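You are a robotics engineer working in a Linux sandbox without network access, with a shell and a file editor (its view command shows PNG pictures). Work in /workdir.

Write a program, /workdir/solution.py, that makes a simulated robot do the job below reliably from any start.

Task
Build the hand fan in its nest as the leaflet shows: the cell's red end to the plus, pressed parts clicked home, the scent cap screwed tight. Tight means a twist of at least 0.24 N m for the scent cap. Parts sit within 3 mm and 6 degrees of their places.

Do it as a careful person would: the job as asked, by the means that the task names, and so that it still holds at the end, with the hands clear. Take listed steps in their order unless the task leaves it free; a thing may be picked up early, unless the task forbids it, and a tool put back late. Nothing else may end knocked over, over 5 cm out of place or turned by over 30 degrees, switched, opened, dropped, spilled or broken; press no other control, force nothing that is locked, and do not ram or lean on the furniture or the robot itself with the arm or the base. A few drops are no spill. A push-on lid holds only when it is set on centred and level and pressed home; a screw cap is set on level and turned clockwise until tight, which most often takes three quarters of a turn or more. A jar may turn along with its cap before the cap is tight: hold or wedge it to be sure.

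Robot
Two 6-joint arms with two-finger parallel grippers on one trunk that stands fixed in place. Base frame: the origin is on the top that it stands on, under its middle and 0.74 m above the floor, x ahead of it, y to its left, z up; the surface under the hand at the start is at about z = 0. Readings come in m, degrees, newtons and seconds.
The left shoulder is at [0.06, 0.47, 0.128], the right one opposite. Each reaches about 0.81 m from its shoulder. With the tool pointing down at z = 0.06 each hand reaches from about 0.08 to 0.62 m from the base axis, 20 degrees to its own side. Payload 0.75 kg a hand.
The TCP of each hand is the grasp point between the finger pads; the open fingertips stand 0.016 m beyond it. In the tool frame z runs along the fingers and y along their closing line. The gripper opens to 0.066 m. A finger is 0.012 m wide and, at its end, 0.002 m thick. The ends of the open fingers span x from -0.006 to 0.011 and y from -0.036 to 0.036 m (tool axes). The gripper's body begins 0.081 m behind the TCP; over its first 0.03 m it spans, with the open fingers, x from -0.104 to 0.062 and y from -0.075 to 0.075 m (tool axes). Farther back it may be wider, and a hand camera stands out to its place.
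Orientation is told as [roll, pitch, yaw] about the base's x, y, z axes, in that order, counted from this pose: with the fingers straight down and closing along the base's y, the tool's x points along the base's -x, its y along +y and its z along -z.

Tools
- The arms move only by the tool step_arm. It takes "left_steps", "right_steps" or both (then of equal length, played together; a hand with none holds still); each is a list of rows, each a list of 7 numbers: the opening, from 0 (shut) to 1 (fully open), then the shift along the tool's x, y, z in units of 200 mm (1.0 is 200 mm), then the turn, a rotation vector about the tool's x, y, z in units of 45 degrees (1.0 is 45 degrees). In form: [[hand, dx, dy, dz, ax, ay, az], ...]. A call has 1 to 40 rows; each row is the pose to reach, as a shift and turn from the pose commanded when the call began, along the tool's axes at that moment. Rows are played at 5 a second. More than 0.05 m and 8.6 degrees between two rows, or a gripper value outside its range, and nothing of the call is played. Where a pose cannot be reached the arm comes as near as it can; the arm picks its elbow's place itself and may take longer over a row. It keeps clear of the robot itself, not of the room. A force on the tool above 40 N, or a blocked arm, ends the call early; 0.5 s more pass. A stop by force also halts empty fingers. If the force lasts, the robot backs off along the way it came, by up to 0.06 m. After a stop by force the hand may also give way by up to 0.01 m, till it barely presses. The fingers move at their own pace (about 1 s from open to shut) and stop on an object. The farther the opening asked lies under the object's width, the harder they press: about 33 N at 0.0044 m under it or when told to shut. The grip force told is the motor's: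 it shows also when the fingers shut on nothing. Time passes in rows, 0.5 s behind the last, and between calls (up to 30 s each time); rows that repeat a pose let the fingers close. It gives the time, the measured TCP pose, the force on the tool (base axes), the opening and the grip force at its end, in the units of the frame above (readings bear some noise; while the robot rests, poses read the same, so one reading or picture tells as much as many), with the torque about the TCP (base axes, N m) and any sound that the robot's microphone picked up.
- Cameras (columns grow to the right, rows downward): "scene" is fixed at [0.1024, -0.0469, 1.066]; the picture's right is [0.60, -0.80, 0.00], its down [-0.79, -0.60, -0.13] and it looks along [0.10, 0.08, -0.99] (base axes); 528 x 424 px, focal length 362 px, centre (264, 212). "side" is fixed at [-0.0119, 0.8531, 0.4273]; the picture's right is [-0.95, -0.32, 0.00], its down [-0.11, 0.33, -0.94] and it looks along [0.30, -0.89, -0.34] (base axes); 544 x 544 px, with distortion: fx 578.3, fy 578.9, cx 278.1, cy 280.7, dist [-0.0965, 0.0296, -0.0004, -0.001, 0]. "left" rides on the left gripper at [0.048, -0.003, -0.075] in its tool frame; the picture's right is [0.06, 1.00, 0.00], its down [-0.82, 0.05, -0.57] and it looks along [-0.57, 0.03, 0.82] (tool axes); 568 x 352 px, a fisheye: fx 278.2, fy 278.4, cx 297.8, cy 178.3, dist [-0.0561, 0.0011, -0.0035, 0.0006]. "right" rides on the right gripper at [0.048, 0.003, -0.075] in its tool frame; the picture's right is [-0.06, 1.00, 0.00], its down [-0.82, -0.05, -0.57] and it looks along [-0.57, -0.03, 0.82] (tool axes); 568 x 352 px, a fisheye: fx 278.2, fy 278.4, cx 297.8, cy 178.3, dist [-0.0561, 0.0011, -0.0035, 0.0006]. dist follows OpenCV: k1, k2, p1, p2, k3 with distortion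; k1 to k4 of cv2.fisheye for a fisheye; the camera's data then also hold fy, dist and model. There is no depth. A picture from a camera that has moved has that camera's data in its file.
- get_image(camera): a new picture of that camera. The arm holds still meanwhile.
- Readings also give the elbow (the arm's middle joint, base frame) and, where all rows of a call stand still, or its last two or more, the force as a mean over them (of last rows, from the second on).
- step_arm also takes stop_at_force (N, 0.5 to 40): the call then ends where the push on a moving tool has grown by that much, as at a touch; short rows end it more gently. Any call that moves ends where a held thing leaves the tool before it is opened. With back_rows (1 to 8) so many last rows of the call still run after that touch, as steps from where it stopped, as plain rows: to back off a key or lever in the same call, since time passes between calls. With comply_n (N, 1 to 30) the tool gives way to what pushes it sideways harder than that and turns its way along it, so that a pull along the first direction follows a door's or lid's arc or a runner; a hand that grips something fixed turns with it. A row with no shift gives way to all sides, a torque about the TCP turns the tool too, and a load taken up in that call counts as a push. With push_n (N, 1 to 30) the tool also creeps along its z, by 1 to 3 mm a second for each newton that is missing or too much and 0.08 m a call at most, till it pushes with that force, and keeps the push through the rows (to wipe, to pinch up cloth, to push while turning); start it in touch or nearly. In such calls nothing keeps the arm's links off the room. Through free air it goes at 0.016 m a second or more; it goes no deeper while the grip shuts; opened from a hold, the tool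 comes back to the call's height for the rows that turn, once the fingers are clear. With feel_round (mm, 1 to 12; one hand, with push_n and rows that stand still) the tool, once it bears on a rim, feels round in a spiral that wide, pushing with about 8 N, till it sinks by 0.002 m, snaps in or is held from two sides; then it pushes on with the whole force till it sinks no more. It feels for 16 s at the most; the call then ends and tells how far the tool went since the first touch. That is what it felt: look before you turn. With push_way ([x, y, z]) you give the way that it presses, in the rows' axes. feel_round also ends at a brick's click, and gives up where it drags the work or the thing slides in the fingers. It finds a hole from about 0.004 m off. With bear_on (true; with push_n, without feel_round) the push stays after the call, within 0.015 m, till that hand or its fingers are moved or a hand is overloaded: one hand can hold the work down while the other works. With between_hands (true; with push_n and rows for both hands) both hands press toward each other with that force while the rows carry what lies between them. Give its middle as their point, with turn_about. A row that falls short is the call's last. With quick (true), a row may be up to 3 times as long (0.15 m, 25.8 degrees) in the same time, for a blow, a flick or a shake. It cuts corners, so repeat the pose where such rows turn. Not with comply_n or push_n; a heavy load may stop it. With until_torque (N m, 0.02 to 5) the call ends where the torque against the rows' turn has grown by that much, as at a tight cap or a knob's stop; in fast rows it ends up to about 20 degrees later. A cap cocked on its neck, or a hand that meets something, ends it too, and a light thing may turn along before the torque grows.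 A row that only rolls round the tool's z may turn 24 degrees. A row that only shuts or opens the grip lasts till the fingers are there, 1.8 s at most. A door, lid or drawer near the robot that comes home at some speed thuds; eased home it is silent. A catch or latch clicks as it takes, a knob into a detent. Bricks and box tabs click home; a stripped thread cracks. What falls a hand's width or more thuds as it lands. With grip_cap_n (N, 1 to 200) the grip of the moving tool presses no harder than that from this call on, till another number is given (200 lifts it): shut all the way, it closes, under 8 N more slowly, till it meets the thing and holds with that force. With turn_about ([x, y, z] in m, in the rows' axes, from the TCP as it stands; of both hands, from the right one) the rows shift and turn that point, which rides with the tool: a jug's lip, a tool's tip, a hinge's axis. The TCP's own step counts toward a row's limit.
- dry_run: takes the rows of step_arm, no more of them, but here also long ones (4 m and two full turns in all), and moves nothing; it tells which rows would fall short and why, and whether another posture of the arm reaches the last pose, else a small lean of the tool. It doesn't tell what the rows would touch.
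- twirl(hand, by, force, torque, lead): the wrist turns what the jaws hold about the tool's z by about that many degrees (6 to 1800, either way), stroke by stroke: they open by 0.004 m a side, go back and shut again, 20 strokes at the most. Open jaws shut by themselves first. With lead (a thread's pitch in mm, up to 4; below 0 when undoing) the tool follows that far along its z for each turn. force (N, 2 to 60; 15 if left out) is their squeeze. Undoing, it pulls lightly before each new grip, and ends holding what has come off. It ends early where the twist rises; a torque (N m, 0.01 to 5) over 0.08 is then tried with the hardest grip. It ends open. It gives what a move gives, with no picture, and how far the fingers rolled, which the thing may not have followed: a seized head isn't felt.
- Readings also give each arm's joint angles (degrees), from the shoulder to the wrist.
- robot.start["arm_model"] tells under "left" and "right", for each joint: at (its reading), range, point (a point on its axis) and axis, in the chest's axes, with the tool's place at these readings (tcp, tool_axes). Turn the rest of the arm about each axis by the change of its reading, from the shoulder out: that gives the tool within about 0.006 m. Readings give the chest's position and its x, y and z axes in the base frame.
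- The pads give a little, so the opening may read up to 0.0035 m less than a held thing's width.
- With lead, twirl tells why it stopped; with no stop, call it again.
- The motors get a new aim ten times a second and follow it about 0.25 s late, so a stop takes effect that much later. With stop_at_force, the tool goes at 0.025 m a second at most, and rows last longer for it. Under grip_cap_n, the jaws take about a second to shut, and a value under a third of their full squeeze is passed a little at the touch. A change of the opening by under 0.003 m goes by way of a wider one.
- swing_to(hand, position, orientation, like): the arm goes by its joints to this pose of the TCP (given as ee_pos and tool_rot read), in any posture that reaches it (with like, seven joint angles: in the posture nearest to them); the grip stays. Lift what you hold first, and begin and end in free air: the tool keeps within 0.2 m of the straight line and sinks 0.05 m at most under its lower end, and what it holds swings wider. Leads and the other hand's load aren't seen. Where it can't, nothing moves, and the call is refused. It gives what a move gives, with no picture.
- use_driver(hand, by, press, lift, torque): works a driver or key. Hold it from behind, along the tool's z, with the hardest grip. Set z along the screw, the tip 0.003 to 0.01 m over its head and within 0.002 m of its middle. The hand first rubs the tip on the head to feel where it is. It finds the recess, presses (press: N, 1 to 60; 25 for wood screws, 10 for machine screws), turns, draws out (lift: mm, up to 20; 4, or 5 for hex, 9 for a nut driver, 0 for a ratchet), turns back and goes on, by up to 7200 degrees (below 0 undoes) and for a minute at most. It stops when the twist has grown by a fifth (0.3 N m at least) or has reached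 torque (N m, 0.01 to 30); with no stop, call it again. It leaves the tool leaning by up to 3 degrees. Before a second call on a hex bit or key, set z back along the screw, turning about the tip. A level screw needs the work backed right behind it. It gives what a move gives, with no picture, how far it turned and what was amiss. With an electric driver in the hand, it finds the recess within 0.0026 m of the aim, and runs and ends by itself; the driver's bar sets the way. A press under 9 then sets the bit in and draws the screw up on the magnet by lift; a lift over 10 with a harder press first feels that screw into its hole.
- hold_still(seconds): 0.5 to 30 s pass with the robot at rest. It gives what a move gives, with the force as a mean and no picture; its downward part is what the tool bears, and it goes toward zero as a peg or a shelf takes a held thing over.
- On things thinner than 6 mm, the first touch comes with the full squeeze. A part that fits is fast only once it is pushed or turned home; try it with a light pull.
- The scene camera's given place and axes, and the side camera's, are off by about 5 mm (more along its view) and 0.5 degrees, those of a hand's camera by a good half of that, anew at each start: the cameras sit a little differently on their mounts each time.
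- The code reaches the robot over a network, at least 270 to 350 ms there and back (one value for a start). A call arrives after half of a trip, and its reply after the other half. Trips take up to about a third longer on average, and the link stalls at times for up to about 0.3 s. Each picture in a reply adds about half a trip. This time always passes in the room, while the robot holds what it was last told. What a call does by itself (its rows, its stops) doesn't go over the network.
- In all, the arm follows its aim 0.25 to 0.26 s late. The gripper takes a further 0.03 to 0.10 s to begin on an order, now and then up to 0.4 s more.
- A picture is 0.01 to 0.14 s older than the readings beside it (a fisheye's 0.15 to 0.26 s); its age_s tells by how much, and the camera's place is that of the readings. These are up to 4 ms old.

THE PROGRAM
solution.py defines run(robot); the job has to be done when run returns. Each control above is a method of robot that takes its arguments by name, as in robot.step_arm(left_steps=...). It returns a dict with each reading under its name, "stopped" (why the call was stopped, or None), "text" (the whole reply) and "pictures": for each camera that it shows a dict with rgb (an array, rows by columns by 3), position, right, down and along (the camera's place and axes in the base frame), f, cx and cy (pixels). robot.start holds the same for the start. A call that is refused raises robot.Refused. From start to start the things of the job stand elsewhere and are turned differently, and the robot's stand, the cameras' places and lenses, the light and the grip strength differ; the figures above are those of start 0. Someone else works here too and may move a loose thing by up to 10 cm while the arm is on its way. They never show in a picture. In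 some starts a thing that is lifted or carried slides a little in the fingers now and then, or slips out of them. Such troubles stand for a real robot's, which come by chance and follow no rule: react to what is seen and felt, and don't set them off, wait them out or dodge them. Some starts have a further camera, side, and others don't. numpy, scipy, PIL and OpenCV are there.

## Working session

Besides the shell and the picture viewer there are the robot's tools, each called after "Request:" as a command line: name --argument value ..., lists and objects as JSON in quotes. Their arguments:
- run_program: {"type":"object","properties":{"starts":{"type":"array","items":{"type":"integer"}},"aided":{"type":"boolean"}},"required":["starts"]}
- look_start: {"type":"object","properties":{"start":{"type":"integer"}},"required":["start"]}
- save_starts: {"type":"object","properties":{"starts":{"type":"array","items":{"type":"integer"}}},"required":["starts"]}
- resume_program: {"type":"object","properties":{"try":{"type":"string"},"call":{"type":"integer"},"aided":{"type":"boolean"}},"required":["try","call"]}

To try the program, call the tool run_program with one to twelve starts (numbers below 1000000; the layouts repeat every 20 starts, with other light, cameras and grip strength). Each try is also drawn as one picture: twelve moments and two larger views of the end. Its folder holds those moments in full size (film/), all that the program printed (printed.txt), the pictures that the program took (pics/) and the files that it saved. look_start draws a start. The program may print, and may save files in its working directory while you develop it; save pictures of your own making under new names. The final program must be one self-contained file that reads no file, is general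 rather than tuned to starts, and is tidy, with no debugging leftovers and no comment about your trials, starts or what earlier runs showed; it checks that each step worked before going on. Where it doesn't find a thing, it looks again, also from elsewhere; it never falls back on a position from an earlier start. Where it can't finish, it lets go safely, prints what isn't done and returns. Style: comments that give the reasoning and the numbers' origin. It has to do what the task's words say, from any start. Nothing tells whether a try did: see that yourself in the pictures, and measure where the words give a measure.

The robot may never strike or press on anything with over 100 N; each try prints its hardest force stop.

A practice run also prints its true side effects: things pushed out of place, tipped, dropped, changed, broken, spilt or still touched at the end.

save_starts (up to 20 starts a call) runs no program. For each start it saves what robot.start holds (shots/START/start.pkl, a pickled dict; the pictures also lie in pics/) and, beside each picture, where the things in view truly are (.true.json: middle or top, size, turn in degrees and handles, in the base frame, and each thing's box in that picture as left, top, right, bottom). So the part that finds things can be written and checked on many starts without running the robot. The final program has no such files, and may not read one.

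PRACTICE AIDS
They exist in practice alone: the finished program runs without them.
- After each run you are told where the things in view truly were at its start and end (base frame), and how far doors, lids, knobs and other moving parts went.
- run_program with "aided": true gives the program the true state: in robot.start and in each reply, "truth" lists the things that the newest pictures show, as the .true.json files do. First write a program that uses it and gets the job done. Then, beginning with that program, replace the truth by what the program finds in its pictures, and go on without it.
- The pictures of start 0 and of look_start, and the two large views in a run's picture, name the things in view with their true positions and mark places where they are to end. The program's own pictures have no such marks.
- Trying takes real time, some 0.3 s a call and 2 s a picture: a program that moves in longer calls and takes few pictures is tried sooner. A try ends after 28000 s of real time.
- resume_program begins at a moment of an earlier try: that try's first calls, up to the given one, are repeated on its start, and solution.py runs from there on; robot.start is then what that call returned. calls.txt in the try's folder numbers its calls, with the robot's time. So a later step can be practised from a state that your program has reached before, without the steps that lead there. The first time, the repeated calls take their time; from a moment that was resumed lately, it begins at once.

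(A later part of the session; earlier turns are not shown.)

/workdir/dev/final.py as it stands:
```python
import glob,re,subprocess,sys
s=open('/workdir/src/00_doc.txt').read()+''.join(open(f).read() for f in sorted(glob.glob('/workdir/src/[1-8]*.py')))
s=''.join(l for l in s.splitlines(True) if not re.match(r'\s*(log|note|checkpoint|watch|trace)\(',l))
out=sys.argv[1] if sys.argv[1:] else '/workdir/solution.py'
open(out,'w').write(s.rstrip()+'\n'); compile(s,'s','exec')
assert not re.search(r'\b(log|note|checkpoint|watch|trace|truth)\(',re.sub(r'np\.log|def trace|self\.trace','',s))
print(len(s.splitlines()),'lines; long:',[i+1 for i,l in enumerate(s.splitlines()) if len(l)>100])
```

```bash
cd /workdir; grep -B12 'impeller stopped' runs/053_start94/notes.txt | grep -v '~\|^   \[' | cut -c1-150; grep -B4 -m1 'motor it has slid' runs/053_start94/notes.txt | cut -c1-150;  grep -A8 'found scent cap' runs/053_start97/notes.txt | grep '^##\|plan\|!!\|^  v' | cut -c1-150; grep 'found front' runs/053_start97/notes.txt;  grep -B6 'no free way' runs/053_start91/notes.txt | grep '^##\|plan' | cut -c1-150
```

```text
    press 2 [-0.99  1.02 -0.52] [ 5.8 -7.8  9.9] ['snap']
  plan 0.4444521470566911 0.4444521459573598
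## five-blade impeller left True lean 10 [394.48  44.67  39.5 ]
  v57 l five-blade impeller sup 0.89 n 163 [-0.93 -1.1   3.23 -0.15 -0.42 -0.7 ] peller [306 233   8] y-7 t0
  v58 l five-blade impeller sup 0.89 n 151 [ 0.16 -0.06 -0.91  0.22  0.26 -0.19] peller [306 233   8] y-7 t0
  miss [-0.55  1.11 -2.02] width 22.599999999999998 22.7
  v59 l five-blade impeller held sup 0.87 n 107 [ 0.84 -0.78  0.16 -0.35  0.1   2.28] peller [307 231  24] y-5 t1
  v60 l five-blade impeller held sup 0.84 n 105 [ 0.09 -0.06 -0.17 -0.15 -0.18  0.1 ] peller [363 163  58] y-22 t0
  v61 l five-blade impeller held sup 0.84 n 107 [ 0.07 -0.06 -0.14 -0.07 -0.06 -0.04] peller [401  37  61] y-23 t0
  v62 l work sup 0.57 n 506 [-0.78  0.03  0.61 -0.33  0.02  0.27]
!! five-blade impeller stopped in row 1 (left hand): the held thing left the tool; the commanded pose is now the measured one ['peller [408  32  42] y
  miss [ 1.   -1.92  2.02] width 22.599999999999998 21.9
  v35 l motor held sup 0.77 n 92 [ 0.2  -0.34  0.13  0.12  0.12 -0.  ] motor [295 113  28] y84 t0
  v36 l motor held sup 0.91 n 91 [-0.    0.07 -3.4   0.21 -0.04 -0.  ] motor [360 149  43] y26 t0
      ~ 173 None [ 0.31  0.75 -1.35] [-0.9 -0.1 -5.4] [-0.02  0.08 -0.41  0.13  0.16  0.3 ]
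!! motor it has slid in the fingers ['motor [360 149  43] y26 t0'] ['motor [360 149  43] y26 t0'] None
  plan 5.04989598811572 0.013333538869016186
## front shell left False lean 0 [140.   0.   0.]
  v22 l front shell sup 0.92 n 515 [ 3.35 -0.97  1.38 -0.09 -0.33 -0.02]  shell [308  52  17] y-93 t0
  v23 l front shell sup 0.93 n 524 [-0.22  0.01 -0.08  0.04  0.1  -0.05]  shell [308  52  17] y-93 t0
  v24 l front shell held sup 0.90 n 488 [ 0.24 -0.55 -0.07 -0.11 -0.33 -0.47]  shell [308  54  32] y-94 t0
  plan 7.248494013404223 0.013333538869016186
## front shell right False lean 30 [350.  60.   0.]
!! front shell there is no free way for the hand [' shell [ 93 -18  17] y-4 t0'] [' shell [ 93 -18  17] y-4 t0'] None
  plan 10.248494013404223 0.013333538869016186
## front shell right False lean 30 [350.  60.   0.]
!! front shell there is no free way for the hand [' shell [ 93 -18  17] y-4 t0'] [' shell [ 93 -18  17] y-4 t0'] None
  plan 0.7366613960671562 0.44445119754741863
  v54 r scent pad sup 0.91 n 75 [-0.27 -2.37  0.1   0.08 -0.21 -0.8 ]  shell [ 93 -18  17] y-4 t0
  v55 r scent pad sup 0.95 n 75 [ 0.79  0.02  0.18  0.05  0.08 -0.16]  shell [ 93 -18  17] y-4 t0
   found front shell (array([361.17,  51.5 ]), -3)
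   found front shell (array([93.96, 34.26]), 86)
   found front shell (array([93.96, 34.26]), 86)
## power key left True lean 10 [244.08 -62.7   25.5 ]
```

View /workdir/runs/053_start97/film.png

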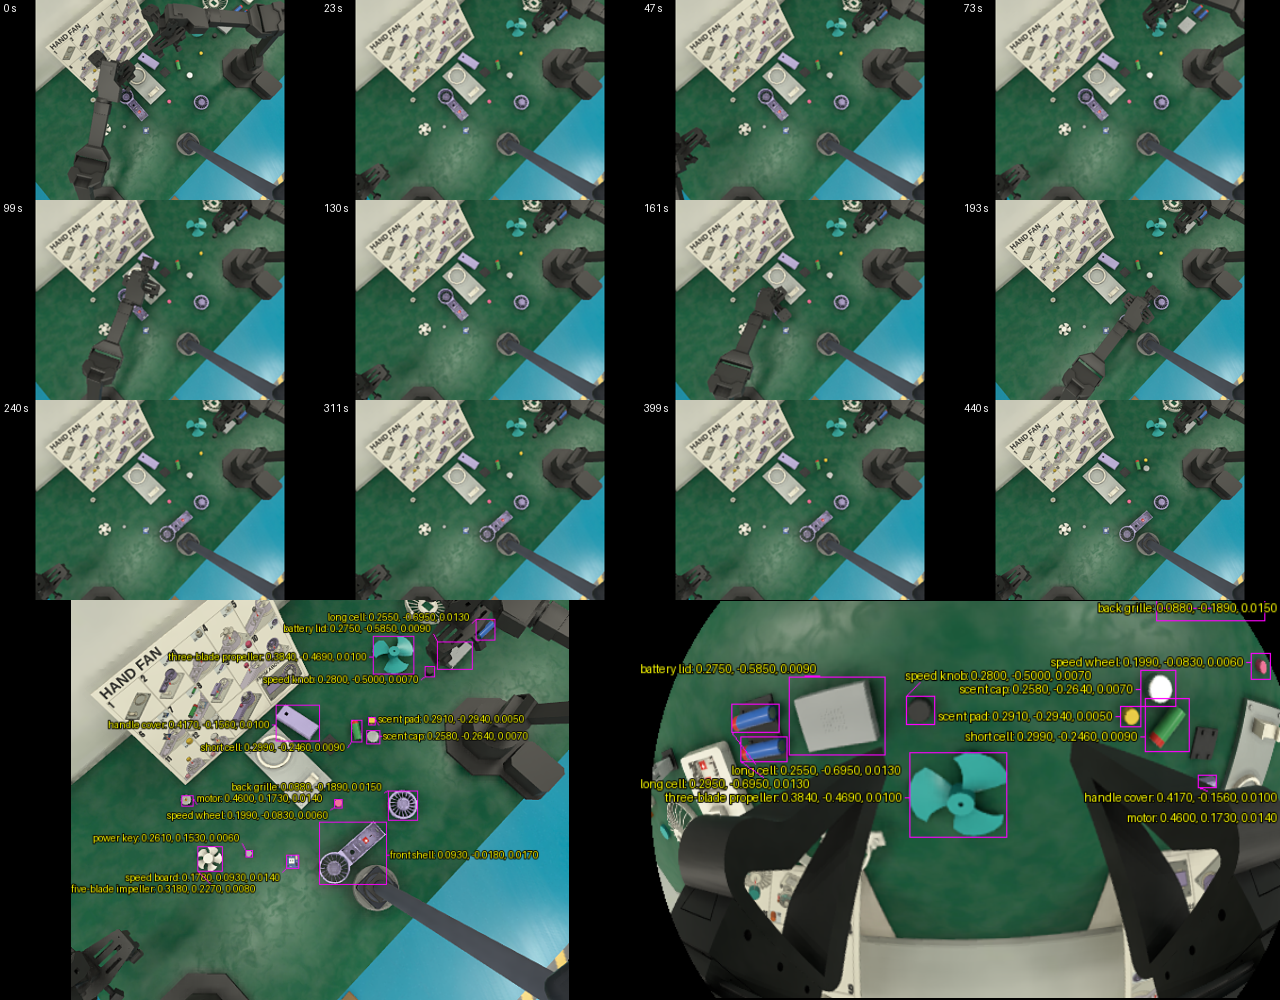

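```bash
cd /workdir; python3 dev/final.py; wc -l solution.py src/*; ls runs | tail -5
```

```text
2058 lines; long: [255, 749, 872, 1396, 1460, 1735, 1764, 1774, 1922]
  2058 solution.py
    10 src/00_doc.txt
    98 src/10_geo.py
   140 src/20_shape.py
   116 src/25_parts.py
    70 src/27_catalogue.py
   162 src/30_vision.py
   290 src/40_arm.py
    96 src/50_hand.py
   230 src/60_site.py
   219 src/65_survey.py
   411 src/70_handling.py
   171 src/75_cap.py
    74 src/80_job.py
  4145 total
053_start93
053_start94
053_start95
053_start96
053_start97
```

```bash
cd /workdir; cat src/00_doc.txt src/10_geo* src/20_shape* src/25_parts* src/27_cat*
```

```text
"""Builds the hand fan in its nest, in the leaflet's order.

The hand cameras map the bench, and each part is measured by fitting a model of its edges to the
pictures. The motors' readings are some millimetres and degrees off, but a part in the fingers and
its seat are seen by the same camera in nearly the same posture, so that error cancels. Every step
is checked by sight, by the fingers' width or by the click; a step that fails is taken up again
after a fresh look at the bench.

Lengths are in mm, angles in radians, forces in N and twists in N m unless said otherwise.
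"""
import itertools
import re
from functools import partial

import cv2
import numpy as np
from scipy.optimize import least_squares
from scipy.sparse.csgraph import shortest_path
from scipy.spatial.transform import Rotation

DEG = np.pi / 180
DOWN = np.diag([-1.0, 1.0, -1.0])  # the tool's axes at orientation [0, 0, 0]


# --------------------------------------------------------------------------------------
# Rigid motions. A pose is a 4 x 4 matrix, a twist is [shift, rotation vector].
# --------------------------------------------------------------------------------------

def pose(rotation=np.eye(3), place=(0, 0, 0)):
    result = np.eye(4)
    result[:3, :3] = rotation
    result[:3, 3] = place
    return result


def inverse(t):
    return pose(t[:3, :3].T, -t[:3, :3].T @ t[:3, 3])


def rotation_of(vector):
    return cv2.Rodrigues(np.asarray(vector, float))[0]


def vector_of(rotation):
    return Rotation.from_matrix(rotation).as_rotvec()


def from_twist(twist):
    return pose(rotation_of(twist[3:]), twist[:3])


def to_twist(t):
    return np.r_[t[:3, 3], vector_of(t[:3, :3])]


def apply(t, points):
    return np.asarray(points, float) @ t[:3, :3].T + t[:3, 3]


def level(x=0.0, y=0.0, z=0.0, yaw=0.0):
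    return pose(rotation_of([0, 0, yaw]), [x, y, z])


def shifted(t, x=0.0, y=0.0, z=0.0):
    return level(x, y, z) @ t


def apart(one, other):
    return np.linalg.norm(one[:3, 3] - other[:3, 3])


def yaw_of(t):
    return np.arctan2(t[1, 0] - t[0, 1], t[0, 0] + t[1, 1])


def tilt_of(t):
    return np.arccos(np.clip(t[2, 2], -1, 1))


def wrapped(angle):
    return (angle + np.pi) % (2 * np.pi) - np.pi


def pointing(yaw, lean):
    """Tool rotation with the closing line level and the fingers leaning toward `yaw`."""
    return rotation_of([0, 0, yaw]) @ rotation_of([0, -lean, 0]) @ DOWN


def adjoint(t):
    """Matrix that carries a small twist from the frame t into t's parent frame."""
    rotation = t[:3, :3]
    lever = np.cross(t[:3, 3], rotation.T).T
    return np.block([[rotation, lever], [np.zeros((3, 3)), rotation]])


def spread(across, up, tilt, yaw):
    """Covariance of a pose in its own frame, from deviations in mm and degrees."""
    return np.diag(np.array([across, across, up, tilt * DEG, tilt * DEG, yaw * DEG]) ** 2)


def nearest_rotation(matrix):
    u, _, vt = np.linalg.svd(np.asarray(matrix, float))
    return u @ vt


def unit(vectors):
    return vectors / (np.linalg.norm(vectors, axis=-1, keepdims=True) + 1e-12)


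# --------------------------------------------------------------------------------------
# Shapes: the edges by which a thing is measured, and the solids that hide edges and
# that the hand must keep clear of.
# --------------------------------------------------------------------------------------

BRIM = 2  # sign of a top face's edge: brighter than the wall under it, where that is seen


class Shape:
    """Edges carry a sign: +1 where the face on their left is the brighter, 0 if unknown."""

    def __init__(self):
        self.edges = np.zeros((0, 7))  # point, direction, sign
        self.drums = []                # (frame, radius, z0, z1): outlines depend on the view
        self.solids = []               # (frame, kind, sizes)
        self.box_of = (0,)             # number of solids, and their bounds

    def curve(self, points, sign=0):
        points = np.asarray(points, float)
        middles = (points[1:] + points[:-1]) / 2
        rows = np.c_[middles, unit(np.diff(points, axis=0)), np.full(len(middles), sign)]
        self.edges = np.vstack([self.edges, rows])
        return self

    def line(self, a, b, sign=0, step=2.0):
        count = int(np.linalg.norm(np.subtract(b, a)) / step + 1.37)
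        return self.curve(np.linspace(a, b, count + 1), sign)

    def oblong(self, x0, x1, y0, y1, z, sign=0, step=2.0):
        corners = [(x0, y0, z), (x1, y0, z), (x1, y1, z), (x0, y1, z)]
        for a, b in zip(corners, corners[1:] + corners[:1]):
            self.line(a, b, sign, step)
        return self

    def ring(self, radius, z, sign=0, at=(0, 0), step=2.0, arc=(0, 360)):
        count = max(8, int(radius * (arc[1] - arc[0]) * DEG / step + 0.37))
        angles = (arc[0] + (arc[1] - arc[0]) * (np.arange(count) + 0.5) / count) * DEG
        c, s, zero = np.cos(angles), np.sin(angles), np.zeros(count)
        rows = np.c_[at[0] + radius * c, at[1] + radius * s, zero + z, -s, c, zero, zero + sign]
        self.edges = np.vstack([self.edges, rows])
        return self

    def box(self, x0, x1, y0, y1, z0, z1):
        low, high = np.minimum((x0, y0, z0), (x1, y1, z1)), np.maximum((x0, y0, z0), (x1, y1, z1))
        self.solids.append((np.eye(4), "box", (low, high)))
        return self

    def tube(self, inner, outer, z0, z1, at=(0, 0), outline=False):
        self.solids.append((level(*at), "tube", (inner, outer, z0, z1)))
        if outline:
            self.drums.append((level(*at), outer, z0, z1))
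        return self

    def lattice(self, outer, z0, z1):
        """Blades or spokes: they take up room but hide little."""
        self.solids.append((np.eye(4), "lattice", (0, outer, z0, z1)))
        return self

    def add(self, other, place=np.eye(4), edges=True):
        if edges:
            e = other.edges
            moved = np.c_[apply(place, e[:, :3]), e[:, 3:6] @ place[:3, :3].T, e[:, 6]]
            self.edges = np.vstack([self.edges, moved])
            self.drums += [(place @ frame, *rest) for frame, *rest in other.drums]
        self.solids += [(place @ frame, *rest) for frame, *rest in other.solids]
        return self

    def edges_from(self, eye):
        """All edges, with the two outlines of each drum as they appear from `eye`."""
        rows = [self.edges.copy()]
        sign, view = rows[0][:, 6], eye - self.edges[:, :3]
        wall_seen = sign * (view[:, 0] * self.edges[:, 4] - view[:, 1] * self.edges[:, 3]) > 0
        sign[:] = np.where(np.abs(sign) == BRIM, np.sign(sign) * wall_seen, sign)
        for frame, radius, z0, z1 in self.drums:
            x, y, _ = apply(inverse(frame), eye)
            half = np.arccos(min(1.0, radius / max(np.hypot(x, y), 1e-6)))
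            count = int((z1 - z0) / 1.5 + 1.37)
            heights = z0 + (z1 - z0) * (np.arange(count) + 0.5) / count
            for angle in np.arctan2(y, x) + np.array([half, -half]):
                points = np.c_[np.tile(radius * np.array([np.cos(angle), np.sin(angle)]),
                                       (count, 1)), heights]
                rows.append(np.c_[apply(frame, points), np.tile(frame[:3, 2], (count, 1)),
                                  np.zeros(count)])
        return np.vstack(rows)

    def hides(self, points, eye):
        """Which points lie behind a solid. Solids are shrunk so as not to hide their own edges."""
        hidden, skin = np.zeros(len(points), bool), 0.25
        for frame, kind, sizes in self.solids:
            if kind == "lattice":
                continue
            back = inverse(frame)
            start = apply(back, points)
            way = apply(back, eye) - start
            way[np.abs(way) < 1e-9] = 1e-9
            if kind == "box":
                a, b = (sizes[0] + skin - start) / way, (sizes[1] - skin - start) / way
                enter, leave = np.minimum(a, b).max(1), np.maximum(a, b).min(1)
                hidden |= np.maximum(enter, 0) < np.minimum(leave, 1)
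                continue
            inner, outer, z0, z1 = sizes
            a, b = (z0 + skin - start[:, 2]) / way[:, 2], (z1 - skin - start[:, 2]) / way[:, 2]
            speed = (way[:, :2] ** 2).sum(1)
            nearest = -(start[:, :2] * way[:, :2]).sum(1) / speed
            miss = ((start[:, :2] + nearest[:, None] * way[:, :2]) ** 2).sum(1)
            chord = np.sqrt(np.maximum((outer - skin) ** 2 - miss, 0) / speed)
            enter = np.maximum.reduce([np.minimum(a, b), nearest - chord, 0 * a])
            leave = np.minimum.reduce([np.maximum(a, b), nearest + chord, 0 * a + 1])
            bore = np.sqrt(np.maximum((inner + skin * (inner > 0)) ** 2 - miss, 0) / speed)
            hidden |= (enter < leave) & ((enter < nearest - bore) | (leave > nearest + bore))
        return hidden

    def bounds(self):
        """Opposite corners of a box around all solids."""
        if self.box_of[0] != len(self.solids):
            corners = []
            for frame, kind, sizes in self.solids:
                low, high = sizes if kind == "box" else ((-sizes[1], -sizes[1], sizes[2]),
                                                         (sizes[1], sizes[1], sizes[3]))
                corners += list(apply(frame, list(itertools.product(*zip(low, high)))))
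            self.box_of = len(self.solids), np.min(corners, 0), np.max(corners, 0)
        return self.box_of[1:]

    def distance(self, points):
        """Distance from each point to the nearest solid; below 0 inside one."""
        least = np.full(len(points), np.inf)
        for frame, kind, sizes in self.solids:
            p = apply(inverse(frame), points)
            if kind == "box":
                out = np.maximum(sizes[0] - p, p - sizes[1])
            else:
                inner, outer, z0, z1 = sizes
                r = np.hypot(p[:, 0], p[:, 1])
                out = np.c_[np.maximum(r - outer, inner - r if inner else -np.inf),
                            np.maximum(z0 - p[:, 2], p[:, 2] - z1)]
            least = np.minimum(least, np.linalg.norm(np.maximum(out, 0), axis=1)
                               + np.minimum(out.max(1), 0))
        return least


# The sizes below were measured in close-ups of the parts from several sides. Each part's
# origin is on the table under it; the shell's and the nest's is the middle of the head,
# with the handle along -x.

def nest_shape():
    s = Shape().oblong(-150.8, 52.2, -52.2, 52.2, 8.6, step=4).box(-150.8, 52.2, -52.2, 52.2, 0, 8.6)
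    s.ring(42.3, 17.3, step=3).ring(35.2, 17.3, step=3).tube(35.2, 42.3, 8.6, 17.3)
    s.box(-128.7, -108.4, -22, 22, 8.6, 23)
    for side in (1, -1):
        s.line((-128.7, side * 28.2, 32.2), (-108.4, side * 28.2, 32.2))
        s.box(-128.7, -108.4, side * 22, side * 28.2, 8.6, 32.2)
    for x in (-128.7, -108.4):
        s.line((x, -20, 23), (x, 20, 23))
    return s


def shell_shape():
    s = Shape().ring(35.1, 34, BRIM, arc=(-140, 140)).ring(31.95, 34, -1).ring(35.1, 1.4, step=3)
    s.tube(31.95, 35.1, 0, 34, outline=True).tube(0, 32, 0, 4)
    s.ring(16.65, 13, 1).ring(11.9, 13, -1).tube(12.3, 16.6, 4, 13)            # motor seat
    s.line((-37.5, 21, 34), (-37.5, -21, 34), 1).box(-37.5, -32, -21, 21, 14, 34)  # neck
    s.line((-140, 21, 30.2), (-140, -21, 30.2), BRIM)
    s.line((-137.7, 18.8, 30.2), (-137.7, -18.8, 30.2), -1)
    s.box(-140, -137.7, -21, 21, 17, 30.2).box(-140, -37.5, -19, 19, 14, 16.8)
    for side in (1, -1):
        s.line((-40, side * 21.1, 30.2), (-140, side * 21.1, 30.2), side * BRIM)
        s.line((-40, side * 18.8, 30.2), (-137.7, side * 18.8, 30.2), -side)
        s.line((-40, side * 21.1, 17.9), (-140, side * 21.1, 17.9), step=4)
        s.box(-140, -37.5, side * 18.8, side * 21.1, 17.9, 30.2)
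        s.tube(0, 2.8, 17, 25, at=(-47, side * 11)).tube(0, 1.5, 25, 31, at=(-47, side * 11))
        for x in (-126, -90):                                                  # cell cradles
            s.oblong(x, x + 4.2, *sorted((side * 9.65, side * 12.15)), 27.1, 1)
            s.box(x, x + 4.2, side * 9.65, side * 12.15, 17, 27.1)
    s.ring(8.55, 17.9, 1, at=(-56, 0)).ring(5.05, 17.9, -1, at=(-56, 0))        # key hole
    s.oblong(-70, -66.9, -13, 13, 25.05, 1).box(-70, -66.9, -13, 13, 17, 25)    # board rib
    for x0, x1 in ((-133.8, -132), (-80.9, -78.05)):                           # contacts
        s.oblong(x0, x1, -5.1, 5.1, 29.6).box(x0, x1, -5.1, 5.1, 17, 29.6)
    return s


def motor_shape():
    """Its bare side mirrors the bench, so only the dark foot and the top make edges."""
    s = Shape().ring(12, 15.4, BRIM, step=1.2).ring(12, 1, -1).tube(0, 12, 0, 15.4)
    s.ring(3.65, 16.6, step=1.2).tube(0, 3.65, 15.4, 16.6)
    return s.tube(0, 1.45, 16.6, 26.6, outline=True).ring(1.45, 26.6, 1)


def impeller_shape():
    s = Shape().ring(11.7, 15.6, BRIM, step=1.5).tube(0, 11.7, 0, 15.6).lattice(28.7, 2, 9.3)
    t = np.linspace(0, 1, 9)[:, None]
    parabola = np.hstack([(1 - t) * (1 - 2 * t), 4 * t * (1 - t), t * (2 * t - 1)])
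    # A blade's high edge, tip and low edge, each through three (radius, degrees, z) points.
    outline = ([(13, -1.1, 9.4), (19.4, 1.9, 9.3), (25.85, 12.5, 9.5)],
               [(25.85, 12.5, 9.5), (28.7, -15.6, 7.2), (26.15, -43.7, 2.5)],
               [(26.15, -43.7, 2.5), (19.6, -47.5, 2.5), (13, -49.6, 2.4)])
    for blade, points in itertools.product(range(5), outline):
        radius, angle, z = (parabola @ points).T
        angle = (angle + 72 * blade) * DEG
        s.curve(np.c_[radius * np.cos(angle), radius * np.sin(angle), z - 0.4], -1)
    return s


def key_shape():
    s = Shape().ring(7.5, 12, step=1).ring(7.5, 5.4, step=1).ring(4.7, 0, step=1)
    return s.tube(0, 7.5, 5.4, 12, outline=True).tube(0, 4.7, 0, 5.4, outline=True)


def board_shape():
    s = Shape().oblong(-14, 14, -15, 15, 1.65, BRIM, 1.5).oblong(-14, 14, -15, 15, 0, -1, 1.5)
    s.box(-14, 14, -15, 15, 0, 1.65)
    for y in (-11, 11):                                                        # pin holes
        s.oblong(7.2, 10.8, y - 1.8, y + 1.8, 1.65, -BRIM, 1.2)
    for sides, top, sign in (((-6.35, 6.35, -6.35, 6.35), 10.75, 1),           # pot
                             ((-13.2, -8.2, -12, -3), 4.55, 1),                # plug
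                             ((-12.85, -8.4, 3.8, 12.45), 3, 0)):              # chip
        s.oblong(*sides, top, sign, 1.3).box(*sides, 1.65, top)
    s.tube(0, 3.75, 10.75, 19.4, outline=True).tube(0, 2.7, 19.4, 26.1, outline=True)
    return s.ring(2.7, 26.1, 1, step=1.2)


def cell_shape():
    """The red end points along +x."""
    s = Shape().tube(0, 9.05, -24.7, 23.8, outline=True)
    for z in (-24.7, 15.8, 23.8):
        s.ring(9.05, z, step=1.2)
    return Shape().add(s, pose(rotation_of([0, 90 * DEG, 0]), [0, 0, 9]))


def cover_shape():
    s = Shape().oblong(-51, 51, -21, 21, 5.6, step=3).box(-51, 51, -21, 21, 5.6, 15.75)
    s.box(-49.9, 49.1, -18, 18, 15.75, 19.6).box(-48, 48, -18.5, 18.5, 0, 5.6)
    s.oblong(28.55, 37.35, -4.4, 4.4, 19.6, -BRIM, 1)
    for side, end in ((1, 49.1), (-1, -49.9)):
        s.line((51, side * 21, 15.75), (-51, side * 21, 15.75), side * BRIM, 3)
        s.line((end, -14, 19.6), (end, 14, 19.6), side * BRIM)
        s.line((side * 51, -18, 17.8), (side * 51, 18, 17.8), side * BRIM)
    return s


def grille_shape():
    s = Shape().ring(35.1, 16.1, BRIM).ring(30.05, 16.1, -1).ring(35.1, 6.1)
    s.tube(30.05, 35.1, 6.1, 16.1, outline=True).tube(29, 31.5, 0, 6.1).lattice(30, 12, 16)
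    s.ring(15.1, 24.6, 1).tube(0, 15.1, 14, 24.6, outline=True)
    return s.ring(11.55, 29.15, 1).ring(9.55, 29.15, -1).tube(9.55, 11.55, 24.6, 29.15)


def disc_shape(radius, low, high):
    """Both rims are rounded off; `low` and `high` are where the straight side ends."""
    s = Shape().ring(radius, high, BRIM, step=1.2).ring(radius, low, step=1.5)
    return s.tube(0, radius, 0, high, outline=True)


def cap_shape():
    """Like the motor's, its side is a mirror."""
    return Shape().ring(14.95, 12.2, BRIM, step=1.2).tube(0, 14.95, 0, 12.2)


def leaflet_shape():
    """A tent card, from the middle of its front foot; it leans back by 36 degrees."""
    return Shape().add(Shape().box(-2, 160, -212, 212, 0, 328), pose(rotation_of([0, 36 * DEG, 0])))


# Tints as View.tints gives them, read off the parts in pictures under various light.
GREY, LILAC, PINK, YELLOW = (0.66, 0.25), (0.72, 0.48), (1.17, 0.49), (0.72, -0.42)
GREEN, BLUE = (0.0, -0.2), (0.22, 0.66)
REDDER, BRIGHTER, DARKER = (1, 0, 0), (0, 0, 1), (0, 0, -1)


class Part:
    """A part of the fan: how it looks, where it is held, and where it goes."""

    def __init__(self, name, shape, tint, seat, entry, grip, width, face=None,
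                 grip_yaws=None, mark=None, looks=0, drop=-np.inf):
        self.name, self.shape, self.tint = name, shape, tint
        self.seat = level(seat[0], 0, seat[1])  # its pose in the shell's frame when it is home
        self.entry = entry                      # how far above the seat it first can touch
        self.grip = np.array([grip[0], 0, grip[1]])  # where the fingertips go
        self.width = width
        self.face = face                        # the height at which to press a part that clicks
        self.clicks = face is not None
        self.drop = drop                        # from this far above its seat it is let slide in
        self.round = grip_yaws is None          # it may be held and seated at any turn
        self.grip_yaws = np.radians(range(0, 360, 20) if self.round else grip_yaws)
        self.mark = mark                        # a spot whose tint tells its ends apart
        self.looks = looks if self.round else 1  # turns in a circle that look alike; 0 for any
        self.place = None                       # where it lies, as far as that is known
        self.origin = None                      # where it was last taken up
        self.fitted = False
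        self.botched = []                       # tool poses from which taking it up has failed
        edges = shape.edges_from(np.array([1e3, 0, 0]))[:, :3]
        self.points = edges[::len(edges) // 80 + 1]
        self.top = edges[:, 2].max()
        self.radius = np.hypot(edges[:, 0], edges[:, 1]).max()

    def yaws(self, step):
        """The turns to try when looking for it."""
        return np.radians(np.arange(0, 360 / self.looks, step) if self.looks else [0])

    def grasp(self, yaw, lean):
        """The tool's pose in the part's frame. A leaning fingertip's corner dips by 5 mm sin."""
        rotation = pointing(yaw, lean)
        return pose(rotation, self.grip + (0, 0, 5 * abs(np.sin(lean))) - rotation @ FINGERTIP)


def parts_of_the_fan():
    """In the leaflet's order."""
    ends, sides = (0, 180), (0, 90, 180, 270)
    return [
        Part("front shell", shell_shape(), LILAC + (0.05,), (0, 0), 10, (-52, 20), 42, None, ends),
        Part("motor", motor_shape(), (0.7, 0.15, 0.55), (0, 6.4), 7, (0, 10), 24, 15.4),
        Part("five-blade impeller", impeller_shape(), GREY + (0.75,), (0, 24.5), 10, (0, 10), 23.4,
             15.6, looks=5, drop=5),
        Part("power key", key_shape(), GREY + (0.42,), (-56, 12), 7, (0, 9), 15),
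        Part("speed board", board_shape(), BLUE + (-0.15,), (-56, 25), 6, (0, 6.2), 12.7, None,
             sides, ((-10.7, -7.5, 4.55), BRIGHTER)),
        Part("short cell", cell_shape(), GREEN + (0.5,), (-106, 19), 10, (0, 7), 18, 17,
             ends, ((20, 0, 18), REDDER)),
        Part("handle cover", cover_shape(), LILAC + (0.6,), (-89, 24.6), 6, (0, 8), 42, 19.6,
             ends, ((33, 0, 19.6), DARKER)),
        Part("speed wheel", disc_shape(9.05, 0.8, 10.5), PINK + (0.2,), (-56, 44.5), 7, (0, 4), 18,
             11.3),
        Part("back grille", grille_shape(), LILAC + (0.15,), (0, 28), 6, (0, 18), 30, 24.6),
        Part("scent pad", disc_shape(8.5, 0.75, 9.25), YELLOW + (0.7,), (0, 52.5), 5, (0, 5.5), 17),
        Part("scent cap", cap_shape(), GREY + (0.7,), (0, 52.6), 9, (0, 5), 30),
    ]
```

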